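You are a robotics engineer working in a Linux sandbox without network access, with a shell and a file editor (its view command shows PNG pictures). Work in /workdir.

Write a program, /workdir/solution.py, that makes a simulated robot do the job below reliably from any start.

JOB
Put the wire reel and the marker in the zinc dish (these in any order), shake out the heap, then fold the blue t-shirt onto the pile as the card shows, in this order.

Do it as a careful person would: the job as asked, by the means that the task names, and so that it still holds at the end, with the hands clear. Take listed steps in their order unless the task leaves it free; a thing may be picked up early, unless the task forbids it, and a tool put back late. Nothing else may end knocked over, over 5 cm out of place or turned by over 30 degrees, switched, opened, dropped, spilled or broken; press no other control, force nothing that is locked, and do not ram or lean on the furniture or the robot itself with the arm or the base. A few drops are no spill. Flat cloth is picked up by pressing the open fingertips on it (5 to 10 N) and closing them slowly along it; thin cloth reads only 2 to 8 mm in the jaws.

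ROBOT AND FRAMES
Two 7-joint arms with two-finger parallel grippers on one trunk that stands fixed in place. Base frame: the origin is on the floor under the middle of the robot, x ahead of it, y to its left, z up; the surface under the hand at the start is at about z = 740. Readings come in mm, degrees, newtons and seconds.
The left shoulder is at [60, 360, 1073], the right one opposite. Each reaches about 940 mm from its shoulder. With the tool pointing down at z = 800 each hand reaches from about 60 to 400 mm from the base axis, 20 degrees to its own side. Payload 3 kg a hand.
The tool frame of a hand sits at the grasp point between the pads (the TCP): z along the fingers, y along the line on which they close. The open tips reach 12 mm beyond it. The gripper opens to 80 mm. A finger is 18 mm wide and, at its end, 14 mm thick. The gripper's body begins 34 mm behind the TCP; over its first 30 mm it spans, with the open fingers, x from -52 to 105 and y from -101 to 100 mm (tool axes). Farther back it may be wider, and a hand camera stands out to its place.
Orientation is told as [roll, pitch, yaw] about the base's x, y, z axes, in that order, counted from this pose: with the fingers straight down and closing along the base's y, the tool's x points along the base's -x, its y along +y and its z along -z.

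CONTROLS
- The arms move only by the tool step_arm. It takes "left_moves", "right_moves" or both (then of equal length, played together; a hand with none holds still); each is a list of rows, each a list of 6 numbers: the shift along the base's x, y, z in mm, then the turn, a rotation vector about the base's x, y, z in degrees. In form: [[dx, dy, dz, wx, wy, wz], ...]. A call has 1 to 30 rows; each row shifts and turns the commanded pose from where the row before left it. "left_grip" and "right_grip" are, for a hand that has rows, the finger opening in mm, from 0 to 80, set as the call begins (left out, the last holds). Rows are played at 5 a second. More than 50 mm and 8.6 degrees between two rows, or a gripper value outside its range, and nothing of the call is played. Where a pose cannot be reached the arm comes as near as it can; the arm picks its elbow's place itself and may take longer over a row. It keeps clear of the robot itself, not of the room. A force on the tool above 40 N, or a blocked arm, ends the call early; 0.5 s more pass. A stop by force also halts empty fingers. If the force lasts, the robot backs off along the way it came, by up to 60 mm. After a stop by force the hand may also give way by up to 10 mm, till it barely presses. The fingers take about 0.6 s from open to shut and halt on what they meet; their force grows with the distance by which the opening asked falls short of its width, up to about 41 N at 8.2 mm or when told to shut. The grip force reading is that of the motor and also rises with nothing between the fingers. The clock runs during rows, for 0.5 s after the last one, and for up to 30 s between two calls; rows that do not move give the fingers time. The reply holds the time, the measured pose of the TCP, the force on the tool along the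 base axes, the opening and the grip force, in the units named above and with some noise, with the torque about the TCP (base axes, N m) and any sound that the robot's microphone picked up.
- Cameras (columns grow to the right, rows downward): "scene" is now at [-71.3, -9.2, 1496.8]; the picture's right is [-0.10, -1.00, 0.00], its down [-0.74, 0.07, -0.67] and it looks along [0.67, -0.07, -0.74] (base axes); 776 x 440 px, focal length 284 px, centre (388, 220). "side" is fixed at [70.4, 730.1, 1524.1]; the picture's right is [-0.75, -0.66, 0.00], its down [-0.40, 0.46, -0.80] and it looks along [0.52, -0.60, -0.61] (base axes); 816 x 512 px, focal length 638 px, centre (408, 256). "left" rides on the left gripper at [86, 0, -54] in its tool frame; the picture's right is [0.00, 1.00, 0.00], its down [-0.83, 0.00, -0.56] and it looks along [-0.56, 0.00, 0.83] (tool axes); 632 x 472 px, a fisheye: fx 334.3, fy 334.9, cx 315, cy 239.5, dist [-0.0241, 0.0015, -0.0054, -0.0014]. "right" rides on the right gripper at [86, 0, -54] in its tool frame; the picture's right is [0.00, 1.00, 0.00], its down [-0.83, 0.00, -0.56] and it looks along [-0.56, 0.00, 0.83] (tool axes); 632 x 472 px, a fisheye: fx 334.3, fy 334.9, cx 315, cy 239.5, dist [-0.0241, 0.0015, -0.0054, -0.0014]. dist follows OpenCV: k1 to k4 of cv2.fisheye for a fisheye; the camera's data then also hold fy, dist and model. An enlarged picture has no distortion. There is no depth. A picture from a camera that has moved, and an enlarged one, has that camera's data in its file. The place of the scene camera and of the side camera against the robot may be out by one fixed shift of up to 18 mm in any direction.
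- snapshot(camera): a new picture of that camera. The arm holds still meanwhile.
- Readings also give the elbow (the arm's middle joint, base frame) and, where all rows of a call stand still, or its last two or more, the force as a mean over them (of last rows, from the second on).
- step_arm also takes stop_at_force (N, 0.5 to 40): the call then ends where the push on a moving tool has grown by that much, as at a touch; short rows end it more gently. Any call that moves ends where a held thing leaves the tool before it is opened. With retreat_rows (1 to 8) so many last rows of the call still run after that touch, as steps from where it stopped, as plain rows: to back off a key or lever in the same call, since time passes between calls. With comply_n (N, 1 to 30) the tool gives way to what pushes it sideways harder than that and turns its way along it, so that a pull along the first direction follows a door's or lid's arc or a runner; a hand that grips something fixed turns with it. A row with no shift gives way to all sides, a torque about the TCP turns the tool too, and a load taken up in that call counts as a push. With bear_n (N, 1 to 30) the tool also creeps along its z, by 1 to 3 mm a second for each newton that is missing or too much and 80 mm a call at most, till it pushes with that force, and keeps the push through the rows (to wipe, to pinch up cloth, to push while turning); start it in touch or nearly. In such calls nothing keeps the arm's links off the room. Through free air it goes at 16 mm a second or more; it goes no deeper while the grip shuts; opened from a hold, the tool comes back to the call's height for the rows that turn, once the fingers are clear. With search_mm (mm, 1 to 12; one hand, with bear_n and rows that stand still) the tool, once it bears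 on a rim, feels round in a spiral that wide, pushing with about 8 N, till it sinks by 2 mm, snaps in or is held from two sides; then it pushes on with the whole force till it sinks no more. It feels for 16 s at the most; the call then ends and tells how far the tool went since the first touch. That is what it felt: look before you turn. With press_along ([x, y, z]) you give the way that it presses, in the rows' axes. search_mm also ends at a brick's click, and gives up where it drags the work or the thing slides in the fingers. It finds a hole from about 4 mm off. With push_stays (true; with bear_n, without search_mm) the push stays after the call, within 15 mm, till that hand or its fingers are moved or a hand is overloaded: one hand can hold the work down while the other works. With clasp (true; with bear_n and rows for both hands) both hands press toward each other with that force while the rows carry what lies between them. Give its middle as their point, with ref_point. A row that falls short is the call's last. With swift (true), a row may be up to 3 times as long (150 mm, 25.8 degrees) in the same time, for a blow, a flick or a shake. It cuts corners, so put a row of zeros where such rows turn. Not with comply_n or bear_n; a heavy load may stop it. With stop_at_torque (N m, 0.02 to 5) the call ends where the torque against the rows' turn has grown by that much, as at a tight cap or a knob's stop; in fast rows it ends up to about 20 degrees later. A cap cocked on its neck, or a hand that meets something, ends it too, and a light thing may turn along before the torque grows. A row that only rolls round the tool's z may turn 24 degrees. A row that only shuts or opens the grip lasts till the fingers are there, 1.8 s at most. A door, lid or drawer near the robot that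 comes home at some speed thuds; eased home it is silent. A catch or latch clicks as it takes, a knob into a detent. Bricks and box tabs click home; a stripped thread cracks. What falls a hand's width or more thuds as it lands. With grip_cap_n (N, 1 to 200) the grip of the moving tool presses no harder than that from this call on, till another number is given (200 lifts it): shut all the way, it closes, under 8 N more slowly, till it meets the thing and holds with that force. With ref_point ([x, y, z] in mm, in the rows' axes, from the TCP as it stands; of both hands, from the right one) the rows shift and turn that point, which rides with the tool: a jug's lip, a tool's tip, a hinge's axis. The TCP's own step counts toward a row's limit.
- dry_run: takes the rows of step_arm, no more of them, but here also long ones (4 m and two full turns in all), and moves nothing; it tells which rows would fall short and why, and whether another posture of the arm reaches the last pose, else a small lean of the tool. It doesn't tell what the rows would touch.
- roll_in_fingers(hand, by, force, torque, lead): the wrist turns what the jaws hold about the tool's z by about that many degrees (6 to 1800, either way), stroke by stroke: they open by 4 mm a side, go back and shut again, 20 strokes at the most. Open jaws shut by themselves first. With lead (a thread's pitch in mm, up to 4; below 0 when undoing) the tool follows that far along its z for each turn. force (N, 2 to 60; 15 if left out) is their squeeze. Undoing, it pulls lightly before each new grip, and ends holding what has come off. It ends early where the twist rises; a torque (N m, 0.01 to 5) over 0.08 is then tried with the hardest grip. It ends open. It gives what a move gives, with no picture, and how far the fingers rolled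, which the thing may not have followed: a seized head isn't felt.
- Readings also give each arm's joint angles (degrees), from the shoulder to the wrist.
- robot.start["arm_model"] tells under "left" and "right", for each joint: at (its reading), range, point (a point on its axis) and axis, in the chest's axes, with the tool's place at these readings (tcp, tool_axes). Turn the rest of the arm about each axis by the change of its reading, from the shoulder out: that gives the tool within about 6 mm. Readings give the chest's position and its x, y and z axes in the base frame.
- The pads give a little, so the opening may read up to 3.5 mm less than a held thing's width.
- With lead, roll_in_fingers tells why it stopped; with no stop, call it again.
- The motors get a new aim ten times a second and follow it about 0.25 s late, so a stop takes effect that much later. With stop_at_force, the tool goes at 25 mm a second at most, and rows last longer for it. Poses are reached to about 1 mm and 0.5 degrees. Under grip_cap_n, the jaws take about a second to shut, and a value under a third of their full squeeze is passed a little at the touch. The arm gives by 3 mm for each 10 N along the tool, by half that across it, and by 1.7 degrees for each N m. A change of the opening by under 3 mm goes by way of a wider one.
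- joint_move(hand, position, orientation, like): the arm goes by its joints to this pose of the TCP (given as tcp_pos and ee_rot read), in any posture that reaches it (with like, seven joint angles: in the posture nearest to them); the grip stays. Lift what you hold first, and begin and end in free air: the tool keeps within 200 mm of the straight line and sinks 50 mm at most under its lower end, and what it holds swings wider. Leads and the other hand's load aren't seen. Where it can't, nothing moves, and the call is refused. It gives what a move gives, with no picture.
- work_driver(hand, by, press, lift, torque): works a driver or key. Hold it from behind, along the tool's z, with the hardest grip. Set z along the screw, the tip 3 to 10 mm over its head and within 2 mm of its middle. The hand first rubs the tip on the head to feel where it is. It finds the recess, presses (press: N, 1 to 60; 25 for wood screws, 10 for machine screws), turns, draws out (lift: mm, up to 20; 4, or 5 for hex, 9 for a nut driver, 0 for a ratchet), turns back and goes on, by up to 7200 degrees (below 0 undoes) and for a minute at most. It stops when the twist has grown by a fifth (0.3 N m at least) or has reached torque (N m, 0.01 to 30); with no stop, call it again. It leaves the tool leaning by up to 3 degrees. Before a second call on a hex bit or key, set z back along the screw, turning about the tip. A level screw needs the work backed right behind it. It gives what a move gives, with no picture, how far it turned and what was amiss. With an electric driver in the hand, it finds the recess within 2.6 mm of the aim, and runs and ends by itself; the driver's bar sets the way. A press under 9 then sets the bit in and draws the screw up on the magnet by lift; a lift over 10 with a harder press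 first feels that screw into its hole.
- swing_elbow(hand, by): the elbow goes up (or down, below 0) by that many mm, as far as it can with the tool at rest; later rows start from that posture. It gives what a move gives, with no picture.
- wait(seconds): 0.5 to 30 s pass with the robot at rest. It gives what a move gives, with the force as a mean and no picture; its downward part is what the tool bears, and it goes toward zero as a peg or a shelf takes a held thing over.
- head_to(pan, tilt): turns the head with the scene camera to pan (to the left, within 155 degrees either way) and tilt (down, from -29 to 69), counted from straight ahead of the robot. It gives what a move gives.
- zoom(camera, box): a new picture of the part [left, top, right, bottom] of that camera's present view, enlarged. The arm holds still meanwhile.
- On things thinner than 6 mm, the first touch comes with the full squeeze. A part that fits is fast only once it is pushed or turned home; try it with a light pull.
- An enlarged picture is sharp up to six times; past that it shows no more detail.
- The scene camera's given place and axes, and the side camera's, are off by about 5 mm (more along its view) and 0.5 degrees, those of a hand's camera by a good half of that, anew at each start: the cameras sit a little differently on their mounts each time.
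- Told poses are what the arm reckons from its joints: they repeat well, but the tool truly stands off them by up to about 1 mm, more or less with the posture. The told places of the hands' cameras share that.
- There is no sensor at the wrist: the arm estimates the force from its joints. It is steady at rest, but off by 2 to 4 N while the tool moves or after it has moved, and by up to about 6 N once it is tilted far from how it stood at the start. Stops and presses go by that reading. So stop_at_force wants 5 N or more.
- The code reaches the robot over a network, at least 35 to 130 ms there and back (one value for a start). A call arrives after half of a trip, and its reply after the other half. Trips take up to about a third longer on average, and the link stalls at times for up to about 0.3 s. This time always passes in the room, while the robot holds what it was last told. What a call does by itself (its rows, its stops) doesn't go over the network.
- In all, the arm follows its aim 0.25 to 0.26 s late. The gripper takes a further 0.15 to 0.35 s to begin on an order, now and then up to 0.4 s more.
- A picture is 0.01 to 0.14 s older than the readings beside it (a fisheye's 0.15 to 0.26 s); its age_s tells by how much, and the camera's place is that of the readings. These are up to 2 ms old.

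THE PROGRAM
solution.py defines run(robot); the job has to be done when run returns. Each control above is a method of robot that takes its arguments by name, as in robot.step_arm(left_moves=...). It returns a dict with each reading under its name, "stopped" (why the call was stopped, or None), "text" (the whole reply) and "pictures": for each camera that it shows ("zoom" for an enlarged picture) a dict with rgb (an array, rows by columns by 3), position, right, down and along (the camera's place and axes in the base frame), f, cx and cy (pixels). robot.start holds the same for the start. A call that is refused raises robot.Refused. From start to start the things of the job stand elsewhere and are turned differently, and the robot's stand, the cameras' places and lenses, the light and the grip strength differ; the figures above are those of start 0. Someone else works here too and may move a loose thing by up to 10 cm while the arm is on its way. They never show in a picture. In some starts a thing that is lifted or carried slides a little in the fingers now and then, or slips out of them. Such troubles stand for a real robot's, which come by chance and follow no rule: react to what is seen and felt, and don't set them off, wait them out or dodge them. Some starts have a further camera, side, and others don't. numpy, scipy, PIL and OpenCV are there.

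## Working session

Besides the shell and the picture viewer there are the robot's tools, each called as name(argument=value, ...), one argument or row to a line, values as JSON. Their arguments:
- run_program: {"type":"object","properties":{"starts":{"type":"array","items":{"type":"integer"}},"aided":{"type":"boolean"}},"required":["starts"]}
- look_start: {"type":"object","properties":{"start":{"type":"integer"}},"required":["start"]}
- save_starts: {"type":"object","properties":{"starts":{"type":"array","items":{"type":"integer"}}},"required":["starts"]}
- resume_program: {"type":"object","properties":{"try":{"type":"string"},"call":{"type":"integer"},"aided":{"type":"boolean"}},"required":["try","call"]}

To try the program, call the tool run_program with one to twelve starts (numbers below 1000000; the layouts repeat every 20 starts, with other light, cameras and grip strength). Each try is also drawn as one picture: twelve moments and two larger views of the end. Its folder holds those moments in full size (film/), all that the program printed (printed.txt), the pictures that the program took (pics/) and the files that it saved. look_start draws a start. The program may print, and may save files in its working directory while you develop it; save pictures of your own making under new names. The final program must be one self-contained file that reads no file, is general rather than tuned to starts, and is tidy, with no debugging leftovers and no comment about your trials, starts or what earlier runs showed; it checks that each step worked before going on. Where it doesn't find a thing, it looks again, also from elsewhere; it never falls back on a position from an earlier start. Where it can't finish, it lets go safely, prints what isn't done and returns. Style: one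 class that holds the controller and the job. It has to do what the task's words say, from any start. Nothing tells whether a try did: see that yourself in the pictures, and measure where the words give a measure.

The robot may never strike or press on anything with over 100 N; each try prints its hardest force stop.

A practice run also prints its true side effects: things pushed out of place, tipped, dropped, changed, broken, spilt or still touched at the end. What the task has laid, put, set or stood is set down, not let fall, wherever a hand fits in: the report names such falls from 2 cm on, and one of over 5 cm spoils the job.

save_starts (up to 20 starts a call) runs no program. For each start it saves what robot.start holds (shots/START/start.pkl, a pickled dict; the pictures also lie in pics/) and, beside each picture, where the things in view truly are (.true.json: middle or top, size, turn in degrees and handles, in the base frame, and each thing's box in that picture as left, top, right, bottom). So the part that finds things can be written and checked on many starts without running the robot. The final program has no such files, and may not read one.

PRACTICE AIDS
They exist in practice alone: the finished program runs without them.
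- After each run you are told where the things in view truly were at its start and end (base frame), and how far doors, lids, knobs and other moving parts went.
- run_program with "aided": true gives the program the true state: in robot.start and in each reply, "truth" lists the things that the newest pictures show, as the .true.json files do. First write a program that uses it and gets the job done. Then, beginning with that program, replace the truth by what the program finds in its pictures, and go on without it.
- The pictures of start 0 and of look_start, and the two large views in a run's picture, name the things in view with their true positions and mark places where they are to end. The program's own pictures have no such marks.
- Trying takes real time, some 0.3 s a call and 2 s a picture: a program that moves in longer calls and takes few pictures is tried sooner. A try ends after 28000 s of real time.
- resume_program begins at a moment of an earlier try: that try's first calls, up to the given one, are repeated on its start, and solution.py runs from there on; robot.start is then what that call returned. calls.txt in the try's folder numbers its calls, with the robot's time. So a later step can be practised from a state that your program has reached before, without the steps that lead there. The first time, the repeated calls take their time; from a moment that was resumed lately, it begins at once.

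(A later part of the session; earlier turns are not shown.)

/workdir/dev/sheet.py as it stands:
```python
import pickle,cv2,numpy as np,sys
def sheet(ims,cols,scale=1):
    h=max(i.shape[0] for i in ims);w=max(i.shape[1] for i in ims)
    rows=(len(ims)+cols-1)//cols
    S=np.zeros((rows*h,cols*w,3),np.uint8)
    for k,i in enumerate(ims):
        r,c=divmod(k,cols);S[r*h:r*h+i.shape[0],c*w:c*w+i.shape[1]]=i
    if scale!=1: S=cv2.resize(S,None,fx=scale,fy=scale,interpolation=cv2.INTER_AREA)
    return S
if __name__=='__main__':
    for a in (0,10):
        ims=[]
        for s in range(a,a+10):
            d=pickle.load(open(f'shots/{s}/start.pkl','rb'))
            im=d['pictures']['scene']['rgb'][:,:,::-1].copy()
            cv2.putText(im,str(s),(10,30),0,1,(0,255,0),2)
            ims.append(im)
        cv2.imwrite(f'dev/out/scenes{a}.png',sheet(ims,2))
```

```bash
cd /workdir; cat dev/p/a_head.py; cat dev/p/b_motion.py
```

```text
"""Clears the table, shakes out the blue t-shirt and folds it onto the pile.

Lengths are in mm and angles in degrees, in the base frame. A hand's pose is the vector
[x, y, z, yaw, lean_x, lean_y]: the tool turned by yaw about the vertical, and its fingers
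then leant that many degrees toward +x and +y. Places on the shirt are (u, v): across from
its middle, and down from the neck points.
"""
import cv2
import numpy as np
from scipy import ndimage, optimize
from scipy.spatial.transform import Rotation

HANDS = ('left', 'right')
SIDE = {'left': 1, 'right': -1}
OTHER = {'left': 'right', 'right': 'left'}
SHOULDER = {hand: np.array([60., 360. * side, 1073.]) for hand, side in SIDE.items()}
REST_JOINTS = [4, -28, 4, 143, 2, 66, 7]
TABLE = 740.
MAX_TABLE_LEAN = 28.

# The map of the table: cell size, and the place of every cell.
CELL = 2.5
CORNER = np.array([110., -1050.])
GRID = np.stack(np.meshgrid(np.arange(CORNER[0], 1050, CELL), np.arange(CORNER[1], 600, CELL), indexing='ij'), -1)

# Half the outline of a t-shirt that lies flat, from the back of the neck to the hem.
HALF_SHIRT = np.array([(0, 22), (45, 16), (76, 0), (95, 18), (216, 70), (369, 188), (280, 312), (245, 275), (245, 680)], float)
SHIRT = np.r_[HALF_SHIRT, HALF_SHIRT[:0:-1] * [-1, 1]]
SHIRT_LENGTH = 680.


class Failed(Exception):
    """A step could not be done."""


def unit(vector):
    return np.asarray(vector, float) / max(np.linalg.norm(vector), 1e-9)


def bearing(vector):
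    return np.degrees(np.arctan2(vector[1], vector[0]))


def heading(angle):
    return np.array([np.cos(np.radians(angle)), np.sin(np.radians(angle))])


def wrap(angle, period=360.):
    return (angle + period / 2) % period - period / 2


def attitude(pose):
    return Rotation.from_rotvec([pose[5], -pose[4], 0], degrees=True) * Rotation.from_euler('z', pose[3], degrees=True)


def project(picture, points):
    """Pixels of points in a picture; NaN where they are out of view."""
    offset = np.asarray(points, float) - picture['position']
    x, y, z = (offset @ np.asarray(picture[axis], float) for axis in ('right', 'down', 'along'))
    radius = np.hypot(x, y) + 1e-9
    angle = np.arctan2(radius, z)
    if 'dist' in picture:
        spread = angle * np.polyval([*picture['dist'][::-1], 1], angle ** 2)
    else:
        spread = np.tan(angle)
    column = picture['cx'] + picture['f'] * spread * x / radius
    row = picture['cy'] + picture.get('fy', picture['f']) * spread * y / radius
    rows, columns = picture['rgb'].shape[:2]
    seen = (angle < 1.02) & (column >= 0) & (column <= columns - 1) & (row >= 0) & (row <= rows - 1)
    return np.where(seen[..., None], np.stack([column, row], -1), np.nan)


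def sample(picture, points):
    """Colours of a grid of points, and how far to trust each: not at all out of view or behind the fingers."""
    pixels = np.nan_to_num(project(picture, points), nan=-9).astype(np.float32)
    rows, columns = picture['rgb'].shape[:2]
    bottom = picture['cy'] + 0.21 * picture['f'] if 'dist' in picture else rows
    margin = np.minimum(np.minimum(pixels[..., 0], columns - pixels[..., 0]), np.minimum(pixels[..., 1], bottom - pixels[..., 1]))
    colours = cv2.remap(picture['rgb'], pixels[..., 0], pixels[..., 1], cv2.INTER_LINEAR)
    return colours.astype(np.float32), np.clip(margin / 20, 0, 1)


def at_height(points, z):
    return np.concatenate([points, np.full(points.shape[:-1] + (1,), z)], -1)


def tint(colours, channel, blur=1.):
    """Log ratio of the green (1) or blue (2) channel to the red one."""
    colours = cv2.GaussianBlur(colours, (0, 0), blur) + 3
    return np.log(colours[..., channel] / colours[..., 0])


def to_cells(points):
    return (np.asarray(points, float) - CORNER) / CELL


def lookup(field, points):
    return ndimage.map_coordinates(field, np.moveaxis(to_cells(points), -1, 0), order=1, mode='nearest')


def region(polygon):
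    """The map's cells inside a polygon."""
    mask = np.zeros(GRID.shape[:2], np.uint8)
    cv2.fillPoly(mask, [np.round(to_cells(polygon)[:, ::-1] * 8).astype(np.int32)], 1, shift=3)
    return mask > 0


def depth_inside(mask):
    """Distance of every cell from the mask's edge, negative outside."""
    inside, outside = (cv2.distanceTransform(m.astype(np.uint8), cv2.DIST_L2, 5) for m in (mask, ~mask))
    return CELL * np.where(mask, inside - 0.5, 0.5 - outside)


def blobs(mask):
    """The connected parts of a mask, largest first."""
    labels, count = ndimage.label(mask)
    sizes = np.bincount(labels.ravel())[1:]
    return [labels == k + 1 for k in np.argsort(-sizes)[:6]]


def resample(polygon, step):
    """Evenly spaced points round a closed polygon."""
    ring = np.r_[polygon, polygon[:1]]
    along = np.r_[0, np.cumsum(np.linalg.norm(np.diff(ring, axis=0), axis=1))]
    marks = np.linspace(0, along[-1], max(8, int(along[-1] / step)), endpoint=False)
    return np.stack([np.interp(marks, along, ring[:, k]) for k in (0, 1)], 1)


def outline(mask, step=5.):
    """Points round a mask, anticlockwise."""
    contours = cv2.findContours(mask.astype(np.uint8), cv2.RETR_EXTERNAL, cv2.CHAIN_APPROX_NONE)[0]
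    points = max(contours, key=len)[:, 0, ::-1] * CELL + CORNER
    points = resample(ndimage.gaussian_filter1d(points, 1.5, axis=0, mode='wrap'), step)
    return points if cv2.contourArea(points.astype(np.float32), True) > 0 else points[::-1]


def place(frame, points):
    """Table places of shirt places (u, v). A frame is x, y of the neck and the bearing from there to the hem."""
    return frame[:2] + np.asarray(points, float) @ [heading(frame[2] + 90), heading(frame[2])]


def unplace(frame, points):
    return (np.asarray(points, float) - frame[:2]) @ np.transpose([heading(frame[2] + 90), heading(frame[2])])


def side_view(picture, top, width=210.):
    """Cloth that hangs from a point, seen on the upright plane through that point: the plane's points and a mask."""
    across = heading(bearing(top - picture['position']) + 90)
    heights, offsets = np.meshgrid(np.arange(top[2] + 30, TABLE - 120, -3.), np.arange(-width, width, 3.), indexing='ij')
    points = np.dstack([top[:2] + offsets[..., None] * across, heights])
    colours, weight = sample(picture, points)
    seen = ndimage.binary_erosion(weight > 0, iterations=2, border_value=1)
    blue, bright = tint(colours, 2, 0.8), colours.mean(-1)
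    core = seen & (np.abs(offsets) < width - 130) & (bright < np.percentile(bright[seen], 70))
    if core.sum() < 50:
        return points, np.zeros_like(seen), seen
    cloth, room = np.percentile(blue[core], 90), np.percentile(blue[seen], 25)
    darkness = np.log((np.median(bright[seen & (blue < room + 0.1)]) + 3) / (bright + 3))
    mask = seen & ((blue - room) / max(cloth - room, 0.4) + 0.45 * np.clip(darkness, -1, 0.8) > 0.6) & (bright < 205)
    parts = blobs(ndimage.binary_opening(mask)) or [mask]
    mask = max(parts, key=lambda part: (part & core).sum())
    return points, ndimage.binary_fill_holes(mask), seen


def spikes(points, mask, seen):
    """Corners that stand out sideways from hanging cloth, each with how far it stands out."""
    found = []
    for flip in (1, -1):
        body, spots = mask[:, ::flip], points[:, ::flip]
        first = body.argmax(1)
        rows = np.arange(len(first))
        edge = np.where(body.any(1) & seen[:, ::flip][rows, np.maximum(first - 3, 0)], -3. * first, np.nan)
        edge = ndimage.gaussian_filter1d(ndimage.grey_closing(np.nan_to_num(edge, nan=-9e3), 21), 0.8)
        above, below = np.roll(edge, 11), np.roll(edge, -11)
        rise = np.where(np.minimum(above, below) > -3 * body.shape[1], edge - (above + below) / 2, 0)
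        peak = (rise == ndimage.maximum_filter1d(rise, 25)) & (rise > 6) & (edge > below + 2) & (edge > above + 2)
        found += [(spots[row, first[row]], rise[row]) for row in rows[peak] if 11 <= row < len(rows) - 11]
    return found


def meet(rays):
    """The point nearest to some rays (origin, point on it), and its largest distance from them."""
    planes = [np.eye(3) - np.outer(unit(point - origin), unit(point - origin)) for origin, point in rays]
    nearest = np.linalg.lstsq(sum(planes), sum(plane @ ray[0] for plane, ray in zip(planes, rays)), rcond=None)[0]
    return nearest, max(np.linalg.norm(plane @ (nearest - ray[0])) for plane, ray in zip(planes, rays))


class Job:
    """The controller and the job."""

    def __init__(self, robot):
        self.robot = robot
        self.now = dict(robot.start)
        self.taken = np.zeros(GRID.shape[:2], bool)

    # ---- moving ----

    def call(self, name, **arguments):
        reply = getattr(self.robot, name)(**arguments)
        self.now.update(reply)
        return reply

    def pose(self, hand):
        position = np.array(self.now[hand + '_tcp_pos'], float)
        turn = Rotation.from_euler('xyz', self.now[hand + '_ee_rot'], degrees=True)
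        fingers = turn.apply([0, 0, -1])
        lean = unit(fingers[:2]) * np.degrees(np.arccos(np.clip(-fingers[2], -1, 1)))
        yaw = bearing((attitude([0, 0, 0, 0, *lean]).inv() * turn).apply([1, 0, 0]))
        outward = bearing(position - SHOULDER[hand])
        return np.r_[position, outward + wrap(yaw - outward), lean]

    def opening(self, hand):
        return self.now[hand + '_gripper_width']

    @staticmethod
    def lean_needed(hand, position):
        """The least lean away from the shoulder (toward it, if negative) that leaves the wrist well in reach."""
        offset = position - SHOULDER[hand]
        leans = np.array(sorted(range(-40, 111, 2), key=abs), float)
        sin, cos = np.sin(np.radians(leans)), np.cos(np.radians(leans))
        span = np.hypot(np.hypot(*offset[:2]) - 210 * sin - 88 * cos, offset[2] + 210 * cos - 88 * sin)
        comfort = np.interp(leans, [0, MAX_TABLE_LEAN], [670, 706])
        return leans[np.argmin(np.maximum(0, np.maximum(span - comfort, 255 - span)))]

    def aim(self, hand, point, z, yaw=None, lean=None):
        """A pose at a point of the table's map and a height, leaning as asked or as the reach needs."""
        position = np.r_[point[:2], z]
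        if lean is None:
            lean = self.lean_needed(hand, position)
        if np.ndim(lean) == 0:
            lean = lean * unit((position - SHOULDER[hand])[:2])
        return np.r_[position, self.pose(hand)[3] if yaw is None else yaw, lean]

    def raised(self, hand, by):
        return self.pose(hand) + [0, 0, by, 0, 0, 0]

    def move(self, paths, step=100., grip=None, pause=0, **options):
        """Takes each hand through its poses in rows of at most step mm. Tells whether it went all the way."""
        paths = {hand: np.vstack([self.pose(hand), poses]) for hand, poses in paths.items()}
        if not {'bear_n', 'stop_at_force'} & set(options):
            options['swift'] = True
        turn_step = 22. if 'swift' in options else 7.5
        rows = {hand: [] for hand in paths}
        for leg in range(max(map(len, paths.values())) - 1):
            ends = {hand: path[np.minimum([leg, leg + 1], len(path) - 1)] for hand, path in paths.items()}
            count = max(max(np.linalg.norm((b - a)[:3]) / step, np.linalg.norm((b - a)[3:]) / turn_step) for a, b in ends.values())
            for hand, (a, b) in ends.items():
                poses = np.linspace(a, b, max(1, int(np.ceil(count))) + 1)
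                rows[hand] += [[*(q - p)[:3], *(attitude(q) * attitude(p).inv()).as_rotvec(degrees=True)] for p, q in zip(poses, poses[1:])]
        for hand in paths:
            rows[hand] = np.array(rows[hand] + [[0] * 6] * pause).tolist()
            width = grip.get(hand) if isinstance(grip, dict) else grip
            if width is not None:
                options[hand + '_grip'] = width
        for first in range(0, max(map(len, rows.values())), 30):
            if self.call('step_arm', **{hand + '_moves': rows[hand][first:first + 30] for hand in paths}, **options)['stopped']:
                return False
        return True

    def stand(self, hands, rows=1, grip=None, **options):
        """Rows without a shift, for the fingers or for bearing down."""
        for hand in hands:
            options[hand + '_moves'] = [[0] * 6] * rows
            if grip is not None:
                options[hand + '_grip'] = grip
        return self.call('step_arm', **options)

    def rest(self, middle=0., grip=50):
        """Brings both hands to where their cameras overlook the table, with the elbows back in their usual posture."""
        goals = {hand: self.aim(hand, (400, middle + 210 * SIDE[hand]), 1300, 0, (-10, 0)) for hand in HANDS}
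        self.move({hand: [self.raised(hand, max(0, 880 - self.pose(hand)[2])), goals[hand]] for hand in HANDS}, 140, grip)

    # ---- seeing ----

    def snapshot(self, camera):
        return self.call('snapshot', camera=camera)['pictures'][camera]

    @staticmethod
    def top_view(pictures, z=TABLE + 3):
        """The table from above: its colours, and each cell's blueness from 0 (bare wood) to 1 (the shirts)."""
        points = at_height(GRID, z)
        colours, blueness, total = 0, 0, 1e-12
        for picture in pictures:
            seen, weight = sample(picture, points)
            blue = tint(seen, 2)
            on_table = (weight > 0.5) & (GRID[..., 0] > 260) & (np.abs(GRID[..., 1] + 100) < 600)
            wood, shirt = np.percentile(blue[on_table], [25, 97])
            blue = (blue - wood) / max(shirt - wood, 0.6)
            weight = weight * (1000 / np.linalg.norm(points - picture['position'], axis=-1)) ** 12
            colours, blueness, total = colours + seen * weight[..., None], blueness + blue * weight, total + weight
        return (colours / total[..., None]).astype(np.float32), blueness / total

    def look(self, middle=0.):
        """The cells that the shirt covers."""
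        self.rest(middle)
        self.colours, blueness = self.top_view([self.snapshot(hand) for hand in HANDS])
        parts = blobs(ndimage.binary_opening((blueness > 0.7) & ~self.taken, iterations=2))
        if not parts:
            raise Failed('the shirt is not in sight')
        return ndimage.binary_fill_holes(parts[0])

    # ---- handling cloth ----

    @staticmethod
    def tip_drop(pose, opening):
        """How far the lowest corner of the fingertips is under the TCP."""
        corners = [(x, y * (opening / 2 + 10), -12) for x in (-9, 9) for y in (-1, 1)]
        return -attitude(pose).apply(corners)[:, 2].min()

    def yaw_for(self, hand, point, closing, turn=0.):
        """The yaw that closes the fingers along a bearing and leaves the wrist room to turn further by turn."""
        outward = bearing(point[:2] - SHOULDER[hand][:2])
        yaws = outward + wrap(closing + np.array([90, -90]) - outward)
        return min(yaws, key=lambda yaw: max(abs(yaw - outward), 0.9 * abs(yaw + turn + 20 * SIDE[hand])))

    def pinch(self, poses, opening=44):
        """Presses the open fingertips on the cloth and shuts them. Tells whether every hand holds some."""
        paths = {}
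        for hand, pose in poses.items():
            low = pose + [0, 0, self.tip_drop(pose, opening) + 5, 0, 0, 0]
            paths[hand] = [self.aim(hand, pose, max(low[2] + 70, 880), pose[3]), low + [0, 0, 30, 0, 0, 0], low]
        self.move(paths, 140, opening)
        self.stand(poses, 2, bear_n=7)
        self.stand(poses, 1, 0, bear_n=7)
        return self.holds(poses)

    def holds(self, hands):
        return all(self.opening(hand) > 0.8 for hand in hands)
```

```bash
cd /workdir; sed -n '/^import time/,$p' solution.py | sed -n '30,200p'; cat dev/var.py; cat dev/sim/ex.py; wc dev/sim/*.py
```

```text
def run(robot):
    r=Spy(robot);j=Job(r);st=KEY[tuple(robot.start['left_tcp_pos'])]
    j.rest();j.snapshot('left');j.snapshot('right');j.call('head_to',pan=0,tilt=50);j.snapshot('scene')
    def pile():
        j.snapshot('right');t=r.thing('folded blue t-shirt');P('   pile',t['centre'],t['yaw']);return np.array(t['centre'])
    c=pile()
    if st==1:
        def dry(tag,poses):
            k={}
            for h,q in poses.items():
                a=j.pose(h);m=j.aim(h,q,950,q[3]);W=np.r_[np.linspace(a,m,6),np.linspace(m,q,4)[1:]]
                k[h+'_moves']=[[*(b-a)[:3],*(attitude(b)*attitude(a).inv()).as_rotvec(degrees=True)] for a,b in zip(W,W[1:])];k[h+'_moves']=np.array(k[h+'_moves']).tolist()
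            P(tag,*poses.values());P(r.r.dry_run(**k)['text'][:500])
        dry('hem',{h:j.aim(h,(865,80*SIDE[h]),756,-90*SIDE[h]) for h in HANDS})
        dry('hem start',{h:j.aim(h,(930,200*SIDE[h]),1350,-90*SIDE[h]) for h in HANDS})
        dry('near',{h:j.aim(h,(250,200*SIDE[h]),760,-90*SIDE[h]) for h in HANDS})
        dry('near hem',{h:j.aim(h,(250,80*SIDE[h]),780,-90*SIDE[h]) for h in HANDS})
        for far in HANDS:
            s=SIDE[far];near=OTHER[far]
            j.move({far:[j.aim(far,(700,300*s),1050,0),j.aim(far,(860,235*s),800,0,24)],near:[j.aim(near,(330,0),1100,40*s),j.aim(near,(330,100*s),1000,60*s,25)]})
            j.move({near:[j.aim(near,(390,345*s),900,60*s,26),j.aim(near,(390,345*s),830,60*s,26)]});j.snapshot('scene');j.rest()
    h='right';j.move({h:[j.aim(h,(c[0]-20,c[1]+60),1200,0,(-12,-5))]});c=pile()
    bear,lean,step,dy={0:(15,15,10,-40),1:(10,25,10,-40),2:(15,25,10,-40),3:(20,15,10,-40),4:(15,20,20,-40),5:(10,20,20,-40),6:(20,25,20,0),7:(15,20,20,0),8:(12,35,15,0),9:(8,35,15,0),10:(25,10,15,-40),11:(15,20,40,-40)}[st]
    P(bear,lean,step,dy);yaw=-90 if lean<30 else 90
    p=j.aim(h,c[:2]+[0,dy],802,yaw,(0,-lean));j.move({h:[j.aim(h,p+[0,40,0,0,0,0],950,yaw,(0,-lean)),p]},grip=78);j.stand([h],5,bear_n=bear)
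    j.move({h:[j.pose(h)+[0,160,0,0,0,0]]},step,bear_n=bear)
    j.move({h:[j.raised(h,120),j.aim(h,(c[0]-20,c[1]+160),1200,0,(-12,-5))]});c=pile()
    y=c[1]+143+40;p=j.aim(h,(c[0],y),765,90,(0,-40));j.move({h:[j.aim(h,p,950,90,(0,-40)),p]})
    j.move({h:[p-[0,100,0,0,0,0]]},15);j.move({h:[p,j.raised(h,150),j.aim(h,(c[0]-20,c[1]),1200,0,(-12,-5))]});pile()
KEY= {(499.0, 249.5, 1030.7): 0, (448.8, 271.8, 1087.0): 1, (506.9, 331.6, 1101.9): 2, (578.4, 385.8, 1023.1): 3, (621.3, 205.2, 1084.7): 4, (569.3, 308.7, 1121.0): 5, (551.1, 327.9, 1031.9): 6, (590.7, 363.0, 1112.5): 7, (521.2, 212.9, 1087.5): 8, (564.7, 184.4, 1059.9): 9, (568.5, 273.9, 1030.2): 10, (495.1, 258.2, 1093.9): 11, (565.1, 378.1, 1040.4): 12, (547.4, 276.5, 1068.7): 13, (500.9, 292.4, 1021.1): 14, (509.6, 236.5, 1030.5): 15, (647.3, 192.9, 1052.0): 16, (559.5, 334.2, 1101.4): 17, (486.9, 206.3, 1089.3): 18, (493.7, 294.0, 1099.3): 19}
import sys,os,time,copy
sys.path.insert(0,'/workdir/dev/sim');from world import *
from sheet import sheet
def loadjob(parts=None):
    import glob
    src=''.join(open(f).read() for f in sorted(glob.glob('/workdir/dev/p/[a-y]_*.py')))
    g={'__name__':'job'};open('/tmp/job_all.py','w').write(src);exec(compile(src,'/tmp/job_all.py','exec'),g);return g
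G=loadjob();globals().update({k:v for k,v in G.items() if k not in('project','__name__','__builtins__')})
def disp(im): return np.ascontiguousarray(im[::-1,::-1])
def px(p): c=to_cells(p);return (int(GRID.shape[1]-1-c[1]),int(GRID.shape[0]-1-c[0]))
def edges(r,n=300):
    """top view with the true boundary drawn: red top edge, green hem, yellow sleeve ends"""
    im=r.view(at=(600,r.off*.5-60,740),half=440,n=n);P=r.c.P;U=r.c.UV
    f=lambda p:(int(n*.65-(p[1]-r.off*.5+60)*n/880),int(n/2-(p[0]-600)*n/880))
    for uv,col in[((76,0),(0,0,255)),((216,70),(255,0,255)),((369,188),(0,255,255)),((280,312),(0,160,160)),((245,680),(0,255,0))]:
        for s in(1,-1): cv2.circle(im,f(r.at(s*uv[0],uv[1])),3,col,-1)
    return im
def clear(r):
    for o in r.obj.values(): o['p']=r.dish+[0,0,10]
    j=Job(r);j.taken=(GRID[...,1]<r.pile[1]+152)&(GRID[...,0]<680)|(GRID[...,1]<-330+r.off)&(GRID[...,0]>850);return j
  314   550 12057 dev/sim/cloth.py
   16    36  1086 dev/sim/e1.py
   10    21   805 dev/sim/e2.py
   20    76  1267 dev/sim/ex.py
   38   127  2442 dev/sim/f1.py
   17    40  1047 dev/sim/f2.py
  215   766 11406 dev/sim/jit.py
   32    64  1901 dev/sim/t1.py
    9    22   367 dev/sim/t2.py
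  281   969 21640 dev/sim/world.py
  952  2671 54018 total
```

```bash
cd /workdir; cat dev/sim/world.py
```

```text
"""Stand-in for the robot: same calls, rough physics."""
import numpy as np,cv2,json,pickle,os,sys
from scipy.spatial.transform import Rotation as Rot
from cloth import *
sys.path.insert(0,'/workdir/dev')
from cam import project
R0=np.diag([-1.,1,-1]);HS=('left','right');TICK=24*DT
def rv(v): return cv2.Rodrigues(np.asarray(v,float))[0]
def vr(R): return Rot.from_matrix(R).as_rotvec()
def rz(a): return rv([0,0,np.radians(a)])
MODEL=pickle.load(open('/workdir/shots/3/start.pkl','rb'))['arm_model']
class Arm:
    def __init__(s,h):
        m=MODEL[h];s.at=np.radians(m['at']);s.pt=np.array(m['point'])+[0,0,1073];s.ax=np.array(m['axis']);s.ax/=np.linalg.norm(s.ax,axis=1)[:,None]
        s.tcp=np.array(m['tcp'])+[0,0,1073];s.R=Rot.from_matrix(np.array(m['tool_axes']).T).as_matrix();s.lim=np.radians(m['range'])
    def fk(s,q):
        R=np.eye(3);t=np.zeros(3);P=[];A=[]
        for p,a,d in zip(s.pt,s.ax,q-s.at):
            w=R@p+t;P.append(w);A.append(R@a);R=R@rv(a*d);t=w-R@p
        return R@s.tcp+t,R@s.R,np.array(P),np.array(A)
    def ik(s,q,p,R,n=25,pull=.03):
        q=q.copy();home=np.radians([0,-10,0,120,0,66,0])
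        for k in range(n):
            t,Q,P,A=s.fk(q);e=np.r_[p-t,vr(R@Q.T)*300]
            if k>2 and abs(e).max()<.2: break
            J=np.r_[np.cross(A,t-P).T,A.T*300]
            for _ in range(2):
                Ji=J.T@np.linalg.inv(J@J.T+np.eye(6)*(60+np.linalg.norm(e)*30));d=Ji@e
                if k<2:
                    u=(q-s.lim.mean(1))/(np.ptp(s.lim,axis=1)/2)
                    d+=(np.eye(7)-Ji@J)@((home-q)*[1,1,1,0,.5,0,.2]*pull-u**9*.5)
                out=(q+d<s.lim[:,0])|(q+d>s.lim[:,1])
                if not out.any(): break
                J[:,out]=0
            q=np.clip(q+d*min(1,.3/abs(d).max()),s.lim[:,0],s.lim[:,1])
        return q
def quad(o,a,b,col,step=60):
    o,a,b=[np.array(v,float) for v in(o,a,b)];n,m=[max(1,int(np.linalg.norm(v)/step)) for v in(a,b)]
    P=(o+np.linspace(0,1,n+1)[:,None,None]*a+np.linspace(0,1,m+1)[None,:,None]*b).reshape(-1,3)
    i=(np.arange(n)[:,None]*(m+1)+np.arange(m)).ravel();T=np.r_[np.c_[i,i+1,i+m+1],np.c_[i+1,i+m+2,i+m+1]]
    N=np.cross(a,b);sh=.6+.4*abs(N[2])/np.linalg.norm(N)
    return P,T,np.tile([*(np.array(col)*sh),0],(len(P),1))
def cube(c,h,R,col,step=60):
    M=[]
    for k in range(3):
        a,b,n=[R[:,(k+j)%3]*h[(k+j)%3] for j in range(3)]
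        M+=[quad(c-a-b+n*e,2*a,2*b,col,step) for e in(1,-1)]
    return M
def tube(a,b,r,col,cap=1):
    a,b=np.array(a,float),np.array(b,float);d=b-a;L=np.linalg.norm(d);d/=L;u=np.cross(d,[.3,.5,.81]);u/=np.linalg.norm(u);v=np.cross(d,u)
    pr=[(-r*cap,0),(-.7*r*cap,.7*r)]+[(x,r) for x in np.linspace(0,L,5)]+[(L+.7*r*cap,.7*r),(L+r*cap,0)];t=np.linspace(0,2*np.pi,17)
    P=np.concatenate([a+d*x+q*(np.cos(t)[:,None]*u+np.sin(t)[:,None]*v) for x,q in pr]);i=(np.arange(8)[:,None]*17+np.arange(16)).ravel()
    return P,np.r_[np.c_[i,i+1,i+17],np.c_[i+1,i+18,i+17]],np.tile([*col,0.],(len(P),1))
def join(M):
    o=np.cumsum([0]+[len(m[0]) for m in M])
    return np.concatenate([m[0] for m in M]),np.concatenate([m[1]+k for m,k in zip(M,o)]),np.concatenate([m[2] for m in M])
BLUE=(66,72,84)
TEX=np.zeros((700,800,3),np.uint8);TEX[:]=BLUE;cv2.ellipse(TEX,(400,175),(17,27),0,0,360,(215,135,35),-1);cv2.putText(TEX,'METAL SHOP',(330,240),0,.75,(205,200,195),4)
class Refused(Exception): pass
class Robot:
    Refused=Refused
    def __init__(s,start,aided=False,out=None,flat=None,slip=0,c=13):
        s.rng=g=np.random.default_rng(start);s.aided=aided;s.out=out;s.k=0;s.t=0;s.slip=slip;s.notes=[]
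        d=pickle.load(open(f'/workdir/shots/{start%20}/start.pkl','rb'));tr={t['name']:t for t in json.load(open(f'/workdir/shots/{start%20}/pics/000_scene.true.json'))['things']}
        s.off=off={0:-100,8:-100,9:-100,16:-100,18:-100,4:-200}.get(start%20,0)
        s.arm={h:Arm(h) for h in HS};s.q={h:np.radians(d[h+'_joint angles']) for h in HS}
        s.p={};s.R={}
        for h in HS: s.p[h],s.R[h]=s.arm[h].fk(s.q[h])[:2]
        s.w={h:80. for h in HS};s.want=dict(s.w);s.pin={h:None for h in HS};s.held={h:None for h in HS};s.F={h:np.zeros(3) for h in HS};s.closing={h:None for h in HS}
        s.pan,s.tilt=d['head pan, tilt'];s.f=g.uniform(264,361);s.gain=g.uniform(.75,1.2)*g.uniform(.95,1.05,3)
        v=g.normal(size=3);s.err={'scene':(v/np.linalg.norm(v)*g.uniform(0,18)+g.normal(0,3,3),rv(g.normal(0,.005,3)))}
        for h in HS: s.err[h]=(g.normal(0,1.6,3),rv(g.normal(0,.003,3)))
        s.obj={n:dict(p=np.array(tr.get(n,{'centre':p})['centre'],float),R=rz(tr.get(n,{'yaw':80})['yaw']),h=np.array(hh)) for n,p,hh in(('wire reel',[400,170+off,754],[24,24,14]),('marker',[420,-290+off,749],[55,9,9]))}
        s.pile=np.array([g.uniform(451,473),g.uniform(-576,-552)+off,760]);s.pR=rz(g.uniform(-1,2));s.dish=np.array([763,-525+off,744.])
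        s.c=C=Cloth(c=c);C.keep=0;C.cmax=.06;C.mu=.45;s.awake=0
        s.fixed=[box([640,-110+off,700],[400,640,42]),box(s.pile,[186,143,21],s.pR),box([640,-800+off,1000],[600,50,500]),box([1110,0,1000],[50,1200,600]),box([-40,0,700],[200,600,42]),box([640,900+off,700],[400,330,42]),box([677,470+off,760],[85,85,30])]
        if flat is not None:
            x,y,a,face=flat;C.P[:,:3]=np.c_[340-C.UV[:,1],-C.UV[:,0]*face,C.P[:,2]*0]@rz(a).T+[x,y,742.1]
        else: s.heap(start,np.array(tr['blue t-shirt']['centre'][:2]))
        C.O[:]=C.P;normals(C.P,C.N,C.n,C.T,C.TU,len(C.T))
        o=off;M=[quad([240,-750+o,740],[800,0,0],[0,1280,0],(150,110,89),40),quad([1060,-750+o,0],[0,2500,0],[0,0,2500],(215,150,130)),quad([-500,-752+o,0],[1560,0,0],[0,0,2500],(190,130,112)),quad([-500,-750+o,0],[1560,0,0],[0,2500,0],(70,62,58),100),
           quad([-300,-520,740],[460,0,0],[0,1040,0],(62,60,58)),quad([240,530+o,740],[800,0,0],[0,1200,0],(100,93,88)),quad([840,-700+o,742],[0,390,0],[120,0,280],(235,220,190)),quad([400,594+o,750],[320,0,0],[0,240,0],(225,170,90))]
        for k in range(4): M.append(quad([840+52+6,-400+o-k*85,742+135],[0,45,0],[25,0,60],(66,74,90)))
        M+=cube(np.array([677,470+o,760]),[85,85,30],rz(20),(190,70,60))+cube(s.dish-[0,0,2],[67,82,2],np.eye(3),(140,135,130))
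        for a in(1,-1): M+=cube(s.dish+[a*66,0,10],[1,82,12],np.eye(3),(150,145,140))+cube(s.dish+[0,a*81,10],[67,1,12],np.eye(3),(150,145,140))
        M+=cube(s.pile+[8,0,-10],[180,143,10],s.pR,BLUE)+cube(s.pile+[-9,0,9],[177,143,9.5],s.pR,BLUE)
        P,T,A=quad(s.pile+s.pR@[-186,143,19],s.pR@[354,0,0],s.pR@[0,-286,0],BLUE,20);L=(P-s.pile)@s.pR;M.append((P,T,np.c_[-L[:,1],186-L[:,0],L[:,0]*0+1,L[:,0]*0+1]))
        s.room=join(M);s.start=s.reply();s.start['arm_model']=MODEL;s.start['pictures']={c:s.picture(c) for c in('scene',)+HS}
    def heap(s,start,xy):
        C=s.c;f=f'/workdir/dev/sim/heap{start%40}.npy'
        if not os.path.exists(f):
            g=np.random.default_rng(start%40);C.P[:,:3]=np.c_[C.UV[:,0],C.UV[:,1],C.P[:,2]*0+1400];p=np.argsort(np.linalg.norm(C.UV-C.UV[g.integers(C.n)],axis=1))[:4]
            C.P[:,:2]-=C.P[p,:2].mean(0);C.O[:]=C.P;B=box([0,0,700],[900,900,42]);a=C.P[p,:3].copy();C.damp=1-4*DT;ph=g.uniform(0,7,2)
            for k in range(230): z=max(0,k-70)/160;C.advance(24,B,p,a+[40*np.sin(z*9+ph[0])*min(1,z*5),40*np.sin(z*7+ph[1])*min(1,z*5),400-990*z] if k else a+[0,0,0]) if k else C.P.__iadd__(np.array([0,0,400,0],f32)) is None or C.O.__iadd__(np.array([0,0,400,0],f32))
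            for k in range(30): C.advance(24,B)
            P=C.P[:,:3].copy();P[:,:2]-=(P[:,:2].max(0)+P[:,:2].min(0))/2;P[:,:2]*=np.minimum(1,220/np.ptp(P[:,:2],axis=0));P[:,2]=742+(P[:,2]-742)*140/(P[:,2].max()-742);np.save(f,P);C.damp=1-.8*DT
        C.P[:,:3]=np.load(f)+[*xy,0]
    def under(s,p,cloth=True):
        z=740 if 240<p[0]<1040 or p[0]<160 else 0
        L=(p-s.pile)@s.pR
        if abs(L[0])<190 and abs(L[1])<147: z=779
        if cloth:
            m=(np.hypot(*(s.c.P[:,:2]-p[:2]).T)<20)&(s.c.P[:,2]<p[2]+10);z+=min(14,m.sum()/6.4*2)
        return z
    def floor(s,h,p,R):
        """lowest height of the TCP"""
        w=s.w[h]/2;tips=np.array([[a*9,b*(w+e),12] for a in(1,-1) for b in(1,-1) for e in(0,10)]+[[a,b,-34] for a in(-40,40) for b in(-100,100)]+[[105,0,-54]])@R.T
        t=tips[tips[:,2].argmin()];return s.under(p+t*[1,0,0])-t[2]
    def tick(s,pose):
        C=s.c;B=list(s.fixed);pins=[];tg=[]
        for h in HS:
            p0=s.p[h]
            if h in pose: s.p[h],s.R[h]=pose[h]
            p,R=s.p[h],s.R[h];s.fingers(h)
            if s.held[h]: n,lp,lR=s.held[h];s.obj[n].update(p=p+R@lp,R=R@lR)
            if s.awake<=0 and h in pose and np.linalg.norm(C.P[:,:3]-p,axis=1).min()<15 and s.want[h]<s.w[h]: s.awake=1
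            if s.pin[h] is not None:
                i,a,b,t0=s.pin[h];f=min(1,(s.t-t0)/.6);pins.append(i);tg.append((a+(b-a)*f)@R.T+p);s.awake=1.2
                if s.slip and p[2]>830 and s.rng.random()<s.slip*TICK: s.pin[h]=None;s.w[h]=0;s.slipped=True;s.notes.append(f'slip {h} {s.t:.0f}')
            elif p[2]>790:
                for e in(1,-1): B.append(box(p0+R@[0,e*(s.w[h]/2+9),-14],[10,9,22],R,.3,(p-p0)/24))
            B.append(box(p0+R@[0,0,-80],[34,100,42],R,.3,(p-p0)/24))
        if s.awake>0:
            C.advance(24,np.concatenate(B),np.concatenate(pins) if pins else None,np.concatenate(tg) if pins else None)
            if C.speed/DT<60: s.awake-=TICK
            else: s.awake-=TICK/3
        s.t+=TICK
        for h in HS: s.F[h]=np.zeros(3)
        if len(pins)==2:
            d=s.p['left']-s.p['right'];L=np.linalg.norm(d);G=np.linalg.norm(C.UV[pins[0]][:,None]-C.UV[pins[1]],axis=2).min();D=np.linalg.norm(tg[0][:,None]-tg[1],axis=2).min()
            F=max(0,D-G*1.01-3)*.35;s.F={'left':-d/L*F,'right':d/L*F}
            if F>35: h=HS[s.rng.integers(2)];s.pin[h]=None;s.w[h]=0;s.notes.append(f'torn out {h} {s.t:.0f}')
    def fingers(s,h):
        w,want,p,R,C=s.w[h],s.want[h],s.p[h],s.R[h],s.c
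        if want>w+.5:
            if s.pin[h] is not None and want>8: s.pin[h]=None;s.awake=1.2
            if s.held[h]:
                o=s.obj[s.held[h][0]];z=(744 if abs(o['p']-s.dish)[:2].max()<70 else 740)+o['h'][2];s.notes.append(f"set {s.held[h][0]} fall {o['p'][2]-z:.0f}");o['p'][2]=z;s.held[h]=None
            s.w[h]=min(want,w+130*TICK);s.closing[h]=None
        elif want<w-.01:
            if s.closing[h] is None:
                s.closing[h]=0
                for n,o in s.obj.items():
                    L=(o['p']-p)@R
                    if abs(L[0])<o['h'][0]*.8 and abs(L[1])<w/2 and abs(L[2])<20: L[1]=0;s.held[h]=(n,L,R.T@o['R']);s.closing[h]=o['h'][1]*2-1
                if want<8 and not s.held[h] and s.pin[h] is None:
                    L=(C.P[:,:3].astype(float)-p)@R;press=p[2]<s.floor(h,p,R)+3
                    if press:
                        up=R.T@[0,0,1];ax=np.cross([0,1,0],up);ax/=np.linalg.norm(ax);hh=(L-[0,0,12])@up;m=(abs((L-[0,0,12])@ax)<12)&(abs(L[:,1])<w/2+7)&(hh<45)
                    else: m=(abs(L[:,0])<12)&(abs(L[:,1])<w/2+3)&(L[:,2]<14)&(L[:,2]>-34)
                    i=np.nonzero(m)[0]
                    if len(i):
                        a=L[i];b=a.copy()
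                        if press:
                            hh=np.clip(hh[i]-hh[i].min(),0,14);y=a[:,1];lo,hi=y.min(),y.max();tent=np.minimum(y-lo if lo<-w/2+10 else 99,hi-y if hi>w/2-10 else 99)+0*y
                            if tent.min()<90: b[:,1]=y*.15+np.sign(y)*hh*.7;b+=up*(tent*.8)[:,None]
                            else: i=i[:0]
                        else: b[:,1]=(a[:,1]-a[:,1].mean())*min(1,10/(np.ptp(a[:,1])+.1))
                    if len(i): s.pin[h]=(i,a,b,s.t);s.closing[h]=min(9,2+len(i)*.12)
            s.w[h]=max(want,s.closing[h],w-130*TICK)
    def play(s,path,stop=None,bear=False):
        """path: per row (duration, {hand:(p,R)})"""
        hs=list(path[0][1]);K={h:[(s.p[h],s.R[h])]+[r[1][h] for r in path] for h in hs};T=np.r_[0,np.cumsum([r[0] for r in path])]
        V={h:[vr(b[1]@a[1].T) for a,b in zip(K[h],K[h][1:])] for h in hs};F0={h:np.linalg.norm(s.F[h]) for h in hs};why=None;t=0;end=T[-1]+.65
        while t<end:
            t+=TICK;pose={}
            u=np.interp(t-np.linspace(.08,.42,9),T,np.arange(len(T)))
            for h in hs:
                k=np.minimum(u.astype(int),len(T)-2);p=np.mean([K[h][j][0]+(K[h][j+1][0]-K[h][j][0])*(x-j) for j,x in zip(k,u)],0);x=u.mean();j=min(int(x),len(T)-2);R=rv(V[h][j]*(x-j))@K[h][j][1]
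                if why: p,R=s.p[h],s.R[h]
                elif p[2]<860:
                    z=s.floor(h,p,R)
                    if bear: p[2]=max(z,s.p[h][2]-(0 if s.want[h]<s.w[h] and s.pin[h] is not None else 16*TICK))
                    elif p[2]<z-(stop or 40)*.3 and p[2]<s.p[h][2]+1e-3 and s.pin[h] is None or p[2]<z-22:
                        why=f'stopped ({h} hand): touch';end=t+.5;p[2]=z+1
                        if not stop: s.notes.append(f'HIT {h} {s.t:.0f} {p.round()}')
                pose[h]=(p,R)
            s.tick(pose)
            if not why and any(np.linalg.norm(s.F[h])-F0[h]>(stop or 40) for h in hs): why='stopped: force';end=t+.5
            if getattr(s,'slipped',0) and not why: why='stopped: the held thing left the tool';end=t+.5
            s.slipped=False
            if t>=end and any(abs(s.w[h]-max(s.want[h],s.closing[h] or 0))>.1 for h in hs) and t<T[-1]+1.8: end=t+.1
        for h in hs:
            if s.p[h][2]<860 and s.p[h][2]<s.floor(h,s.p[h],s.R[h])+.5: s.F[h][2]+=7
            if why or bear: s.q[h]=s.arm[h].ik(s.q[h],s.p[h],s.R[h])
        return why
    def rows(s,k,dry=False):
        hs=[h for h in HS if k.get(h+'_moves') is not None];M={h:np.array(k[h+'_moves'],float) for h in hs};n=len(M[hs[0]]);f=3 if k.get('swift') else 1
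        if not 1<=n<=30 or any(len(m)!=n for m in M.values()): raise Refused('rows')
        if not dry and any(np.linalg.norm(m[:,:3],axis=1).max()>50*f or np.linalg.norm(m[:,3:],axis=1).max()>8.6*f for m in M.values()): raise Refused('row too long')
        if k.get('swift') and k.get('bear_n'): raise Refused('swift with bear')
        cur={h:(s.p[h],s.R[h]) for h in hs};q=dict(s.q);path=[];short={}
        for r in range(n):
            pose={};T=.2
            for h in hs:
                m=M[h][r];cur[h]=(cur[h][0]+m[:3],rv(np.radians(m[3:]))@cur[h][1]);pose[h]=cur[h]
                if m.any():
                    q1=s.arm[h].ik(q[h],*cur[h]);T=max(T,abs(q1-q[h]).max()/1.7);q[h]=q1;p,R=s.arm[h].fk(q1)[:2]
                    e=np.linalg.norm(p-cur[h][0])
                    if e>3: short[h]=f'{h} hand out of reach: row {r+1} short by {e:.0f} mm at {cur[h][0].round()} q{np.degrees(q1).round()}';pose[h]=(p,R)
                    if k.get('stop_at_force'): T=max(T,np.linalg.norm(m[:3])/25)
                elif path: pose[h]=path[-1][1][h]
            path.append((T,pose))
        return hs,path,q,list(short.values())
    def step_arm(s,**k):
        hs,path,q,short=s.rows(k);s.q=q
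        for h in hs:
            g=k.get(h+'_grip')
            if g is not None:
                if not 0<=g<=80: raise Refused('grip')
                s.want[h]=g
                if s.pin[h] is None and not s.held[h]: s.closing[h]=None
        s.notes+=short
        return s.reply(s.play(path,k.get('stop_at_force'),bool(k.get('bear_n'))),'\n'.join(short))
    def dry_run(s,**k): return s.reply(None,'\n'.join(s.rows(k,True)[3]))
    def joint_move(s,hand,position,orientation,like=None):
        a=s.arm[hand];R=Rot.from_euler('xyz',orientation,degrees=True).as_matrix()@R0;q0=s.q[hand];q=a.ik(q0 if like is None else np.radians(like),np.array(position,float),R,100,0)
        if np.linalg.norm(a.fk(q)[0]-position)>3: raise Refused('unreachable')
        n=int(abs(q-q0).max()/.2)+2;s.q[hand]=q
        return s.reply(s.play([(.2,{hand:a.fk(q0+(q-q0)*(k+1)/n)[:2]}) for k in range(n)]))
    def swing_elbow(s,hand,by): return s.wait(1)
    def wait(s,seconds):
        for _ in range(int(seconds/TICK)): s.tick({})
        return s.reply()
    def head_to(s,pan,tilt): s.pan,s.tilt=pan,tilt;return s.wait(1.3)
    def snapshot(s,camera): o=s.wait(.08);o['pictures']={camera:s.picture(camera)};return o
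    def zoom(s,camera,box): o=s.wait(.08);o['pictures']={'zoom':s.picture(camera,box)};return o
    def reply(s,why=None,text=''):
        o=dict(stopped=why,text=text+('\n'+why if why else ''),time_s=round(s.t,1),pictures={});o['head pan, tilt']=[s.pan,s.tilt];o['chest position']=[0,0,1073.];o['chest axes']=np.eye(3).tolist()
        for h in HS:
            o.update({h+'_tcp_pos':s.p[h].round(1).tolist(),h+'_ee_rot':Rot.from_matrix(s.R[h]@R0).as_euler('xyz',degrees=True).round(1).tolist(),h+'_wrist_force':(s.F[h]+s.rng.normal(0,1,3)).round(1).tolist(),h+'_gripper_width':round(float(s.w[h]),1),h+'_gripper_force':30.*(s.want[h]<s.w[h]),h+'_joint angles':np.degrees(s.q[h]).round(1).tolist(),h+'_elbow':s.arm[h].fk(s.q[h])[2][3].round().tolist()})
        if s.aided:
            pt=lambda u,v:s.at(u,v).round().tolist();P=s.c.P
            o['truth']=[dict(name=n,centre=b['p'].tolist(),yaw=np.degrees(np.arctan2(b['R'][1,0],b['R'][0,0]))) for n,b in s.obj.items()]+[dict(name='odds dish',top=s.dish.tolist()),dict(name='folded blue t-shirt',centre=(s.pile+[0,0,9]).tolist(),yaw=-90+np.degrees(vr(s.pR)[2])),
                dict(name='blue t-shirt',centre=P[:,:3].mean(0).round().tolist(),own_corners=[pt(-245,680),pt(245,680),pt(350,215),pt(-350,215)],neck=pt(0,22),top_z=float(P[:,2].max().round()),lies_open=0)]
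        return o
    def at(s,u,v): return s.c.P[np.hypot(s.c.UV[:,0]-u,s.c.UV[:,1]-v).argmin(),:3].astype(float)
    def camera(s,name):
        if name=='scene':
            a,t=np.radians([s.tilt-13.5,s.tilt]);Z=rz(s.pan)
            return dict(position=[-164,0,1561.3]+Z@[114*np.cos(a),0,-114*np.sin(a)],right=Z@[0,-1,0],down=Z@[-np.sin(t),0,-np.cos(t)],along=Z@[np.cos(t),0,-np.sin(t)],f=s.f,cx=388.,cy=220.),(440,776)
        R=s.R[name]
        return dict(position=s.p[name]+R@[86,0,-54],right=R@[0,1,0],down=R@[-.8256,0,-.5643],along=R@[-.5643,0,.8256],f=334.3,fy=334.9,cx=315.,cy=239.5,dist=np.array([-.0241,.0015,-.0054,-.0014]),model='fisheye'),(472,632)
    def meshes(s,arms=True):
        C=s.c;M=[s.room]
        for n,o in s.obj.items(): M+=[tube(o['p']-o['R'][:,2]*14,o['p']+o['R'][:,2]*14,24,(215,95,30),0)] if n=='wire reel' else [tube(o['p']-o['R'][:,0]*55,o['p']+o['R'][:,0]*55,9,(215,170,30),0)]
        for h in HS*arms:
            p,R=s.p[h],s.R[h];P=s.arm[h].fk(s.q[h])[2];W=(225,218,212)
            M+=[tube(P[0]-[0,0,300],P[0],75,W),tube(P[0],P[2],66,W),tube(P[2],P[3],72,W),tube(P[3],P[4],56,W),tube(P[4],p-R[:,2]*210,50,W),tube(p-R[:,2]*210,p-R[:,2]*135,42,W)]+cube(p+R@[0,0,-72],[28,98,30],R,W,25)
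            for e in(1,-1): M+=cube(p+R@[0,e*(s.w[h]/2+7),-2],[9,7,14],R,(45,42,42),10)+cube(p+R@[0,e*(s.w[h]/2+12),-29],[9,9,13],R,W,10)
        return M
    def render(s,c,shape,arms=True):
        C=s.c;Q=C.P[C.T,:3];n=np.cross(Q[:,1]-Q[:,0],Q[:,2]-Q[:,0]);front=((c['position']-Q[:,0])*n).sum(1)<0
        N=C.N[C.T,:3];sh=.55+.55*abs(N@[-.45,.2,.87]);A=np.concatenate([C.UV[C.T,:2],sh[...,None],np.broadcast_to(np.where(front,1,2)[:,None,None],(len(Q),3,1))],2)
        P,T,A=join(s.meshes(arms)+[(Q.reshape(-1,3),np.arange(len(Q)*3).reshape(-1,3),A.reshape(-1,4))])
        d=P-c['position'];r=np.linalg.norm(d,axis=1);z=d@c['along'];S=np.zeros((len(P),4),f32);S[:,:2]=np.clip(project(c,P),-3000,4000);S[:,2]=np.where((z>r*.28)&(r>20),1000/r,-1)
        O=np.zeros((*shape,4),f32);O[...,:3]=90;raster(S,A.astype(f32),np.ascontiguousarray(T,i32),len(T),np.zeros(shape,f32),O,shape[1],shape[0])
        im=O[...,:3].copy();m=O[...,3]>.5;o=O[m]
        im[m]=np.where(o[:,3:]<1.5,TEX[np.clip(o[:,1],0,699).astype(int),np.clip(o[:,0]+400,0,799).astype(int)],BLUE)*o[:,2:3]
        return im
    def picture(s,name,box=None):
        c,shape=s.camera(name)
        if box is not None:
            from cam import rays
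            b=np.array(box,float).reshape(2,2)
            if name!='scene':
                r=rays(c,b);b=np.c_[r@c['right'],r@c['down']]/(r@c['along'])[:,None];c={k:v for k,v in c.items() if k not in('fy','dist','model')}
            else: b=(b-[c['cx'],c['cy']])/c['f']
            f=min(shape[1]/np.ptp(b[:,0]),shape[1]/np.ptp(b[:,1]));shape=tuple(int(np.ptp(b[:,k])*f) for k in(1,0));c.update(f=f,cx=-b[0,0]*f,cy=-b[0,1]*f)
        dp,dR=s.err[name];t=dict(c);Bs=np.stack([c['right'],c['down'],c['along']],1);t['right'],t['down'],t['along']=(Bs@dR).T;t['position']=c['position']+(dp if name=='scene' else Bs@dp)
        im=cv2.GaussianBlur(s.render(t,shape),(0,0),.7)*s.gain+s.rng.normal(0,2,(*shape,3));c['rgb']=np.clip(im,0,255).astype(np.uint8);c['age_s']=.1;s.k+=1
        if s.out: cv2.imwrite(f'{s.out}/{s.k:03d}_{name}.jpg',c['rgb'][:,:,::-1])
        return c
    def view(s,at=None,half=480,n=420,side=False):
        at=np.array([600,-130+s.off,740.]) if at is None else np.array(at,float)
        c=dict(position=at+[0,0,6000],right=np.array([0,-1.,0]),down=np.array([-1.,0,0]),along=np.array([0,0,-1.]),f=6000*n/2/half,cx=n*.65,cy=n/2)
        if side: c.update(position=at+[-3000,0,1500],down=np.array([-.447,0,-.894]),along=np.array([.894,0,-.447]),f=3354*n/2/half)
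        return s.render(c,(n,int(n*1.3)),False).clip(0,255).astype(np.uint8)[:,:,::-1].copy()
    def score(s):
        L=(s.c.P[:,:3]-s.pile)@s.pR;lo,hi=L.min(0),L.max(0);N=s.c.N[np.hypot(s.c.UV[:,0],s.c.UV[:,1]-200)<40,2].mean()
        return dict(far=round(hi[0]-186),near=round(-186-lo[0]),left=round(hi[1]-143),right=round(-143-lo[1]),top=round(hi[2]-19),printup=round(-float(N),1),neck=((s.at(0,22)-s.pile)@s.pR)[:2].round().tolist(),indish=[bool(abs(o['p']-s.dish)[:2].max()<60) for o in s.obj.values()])
```

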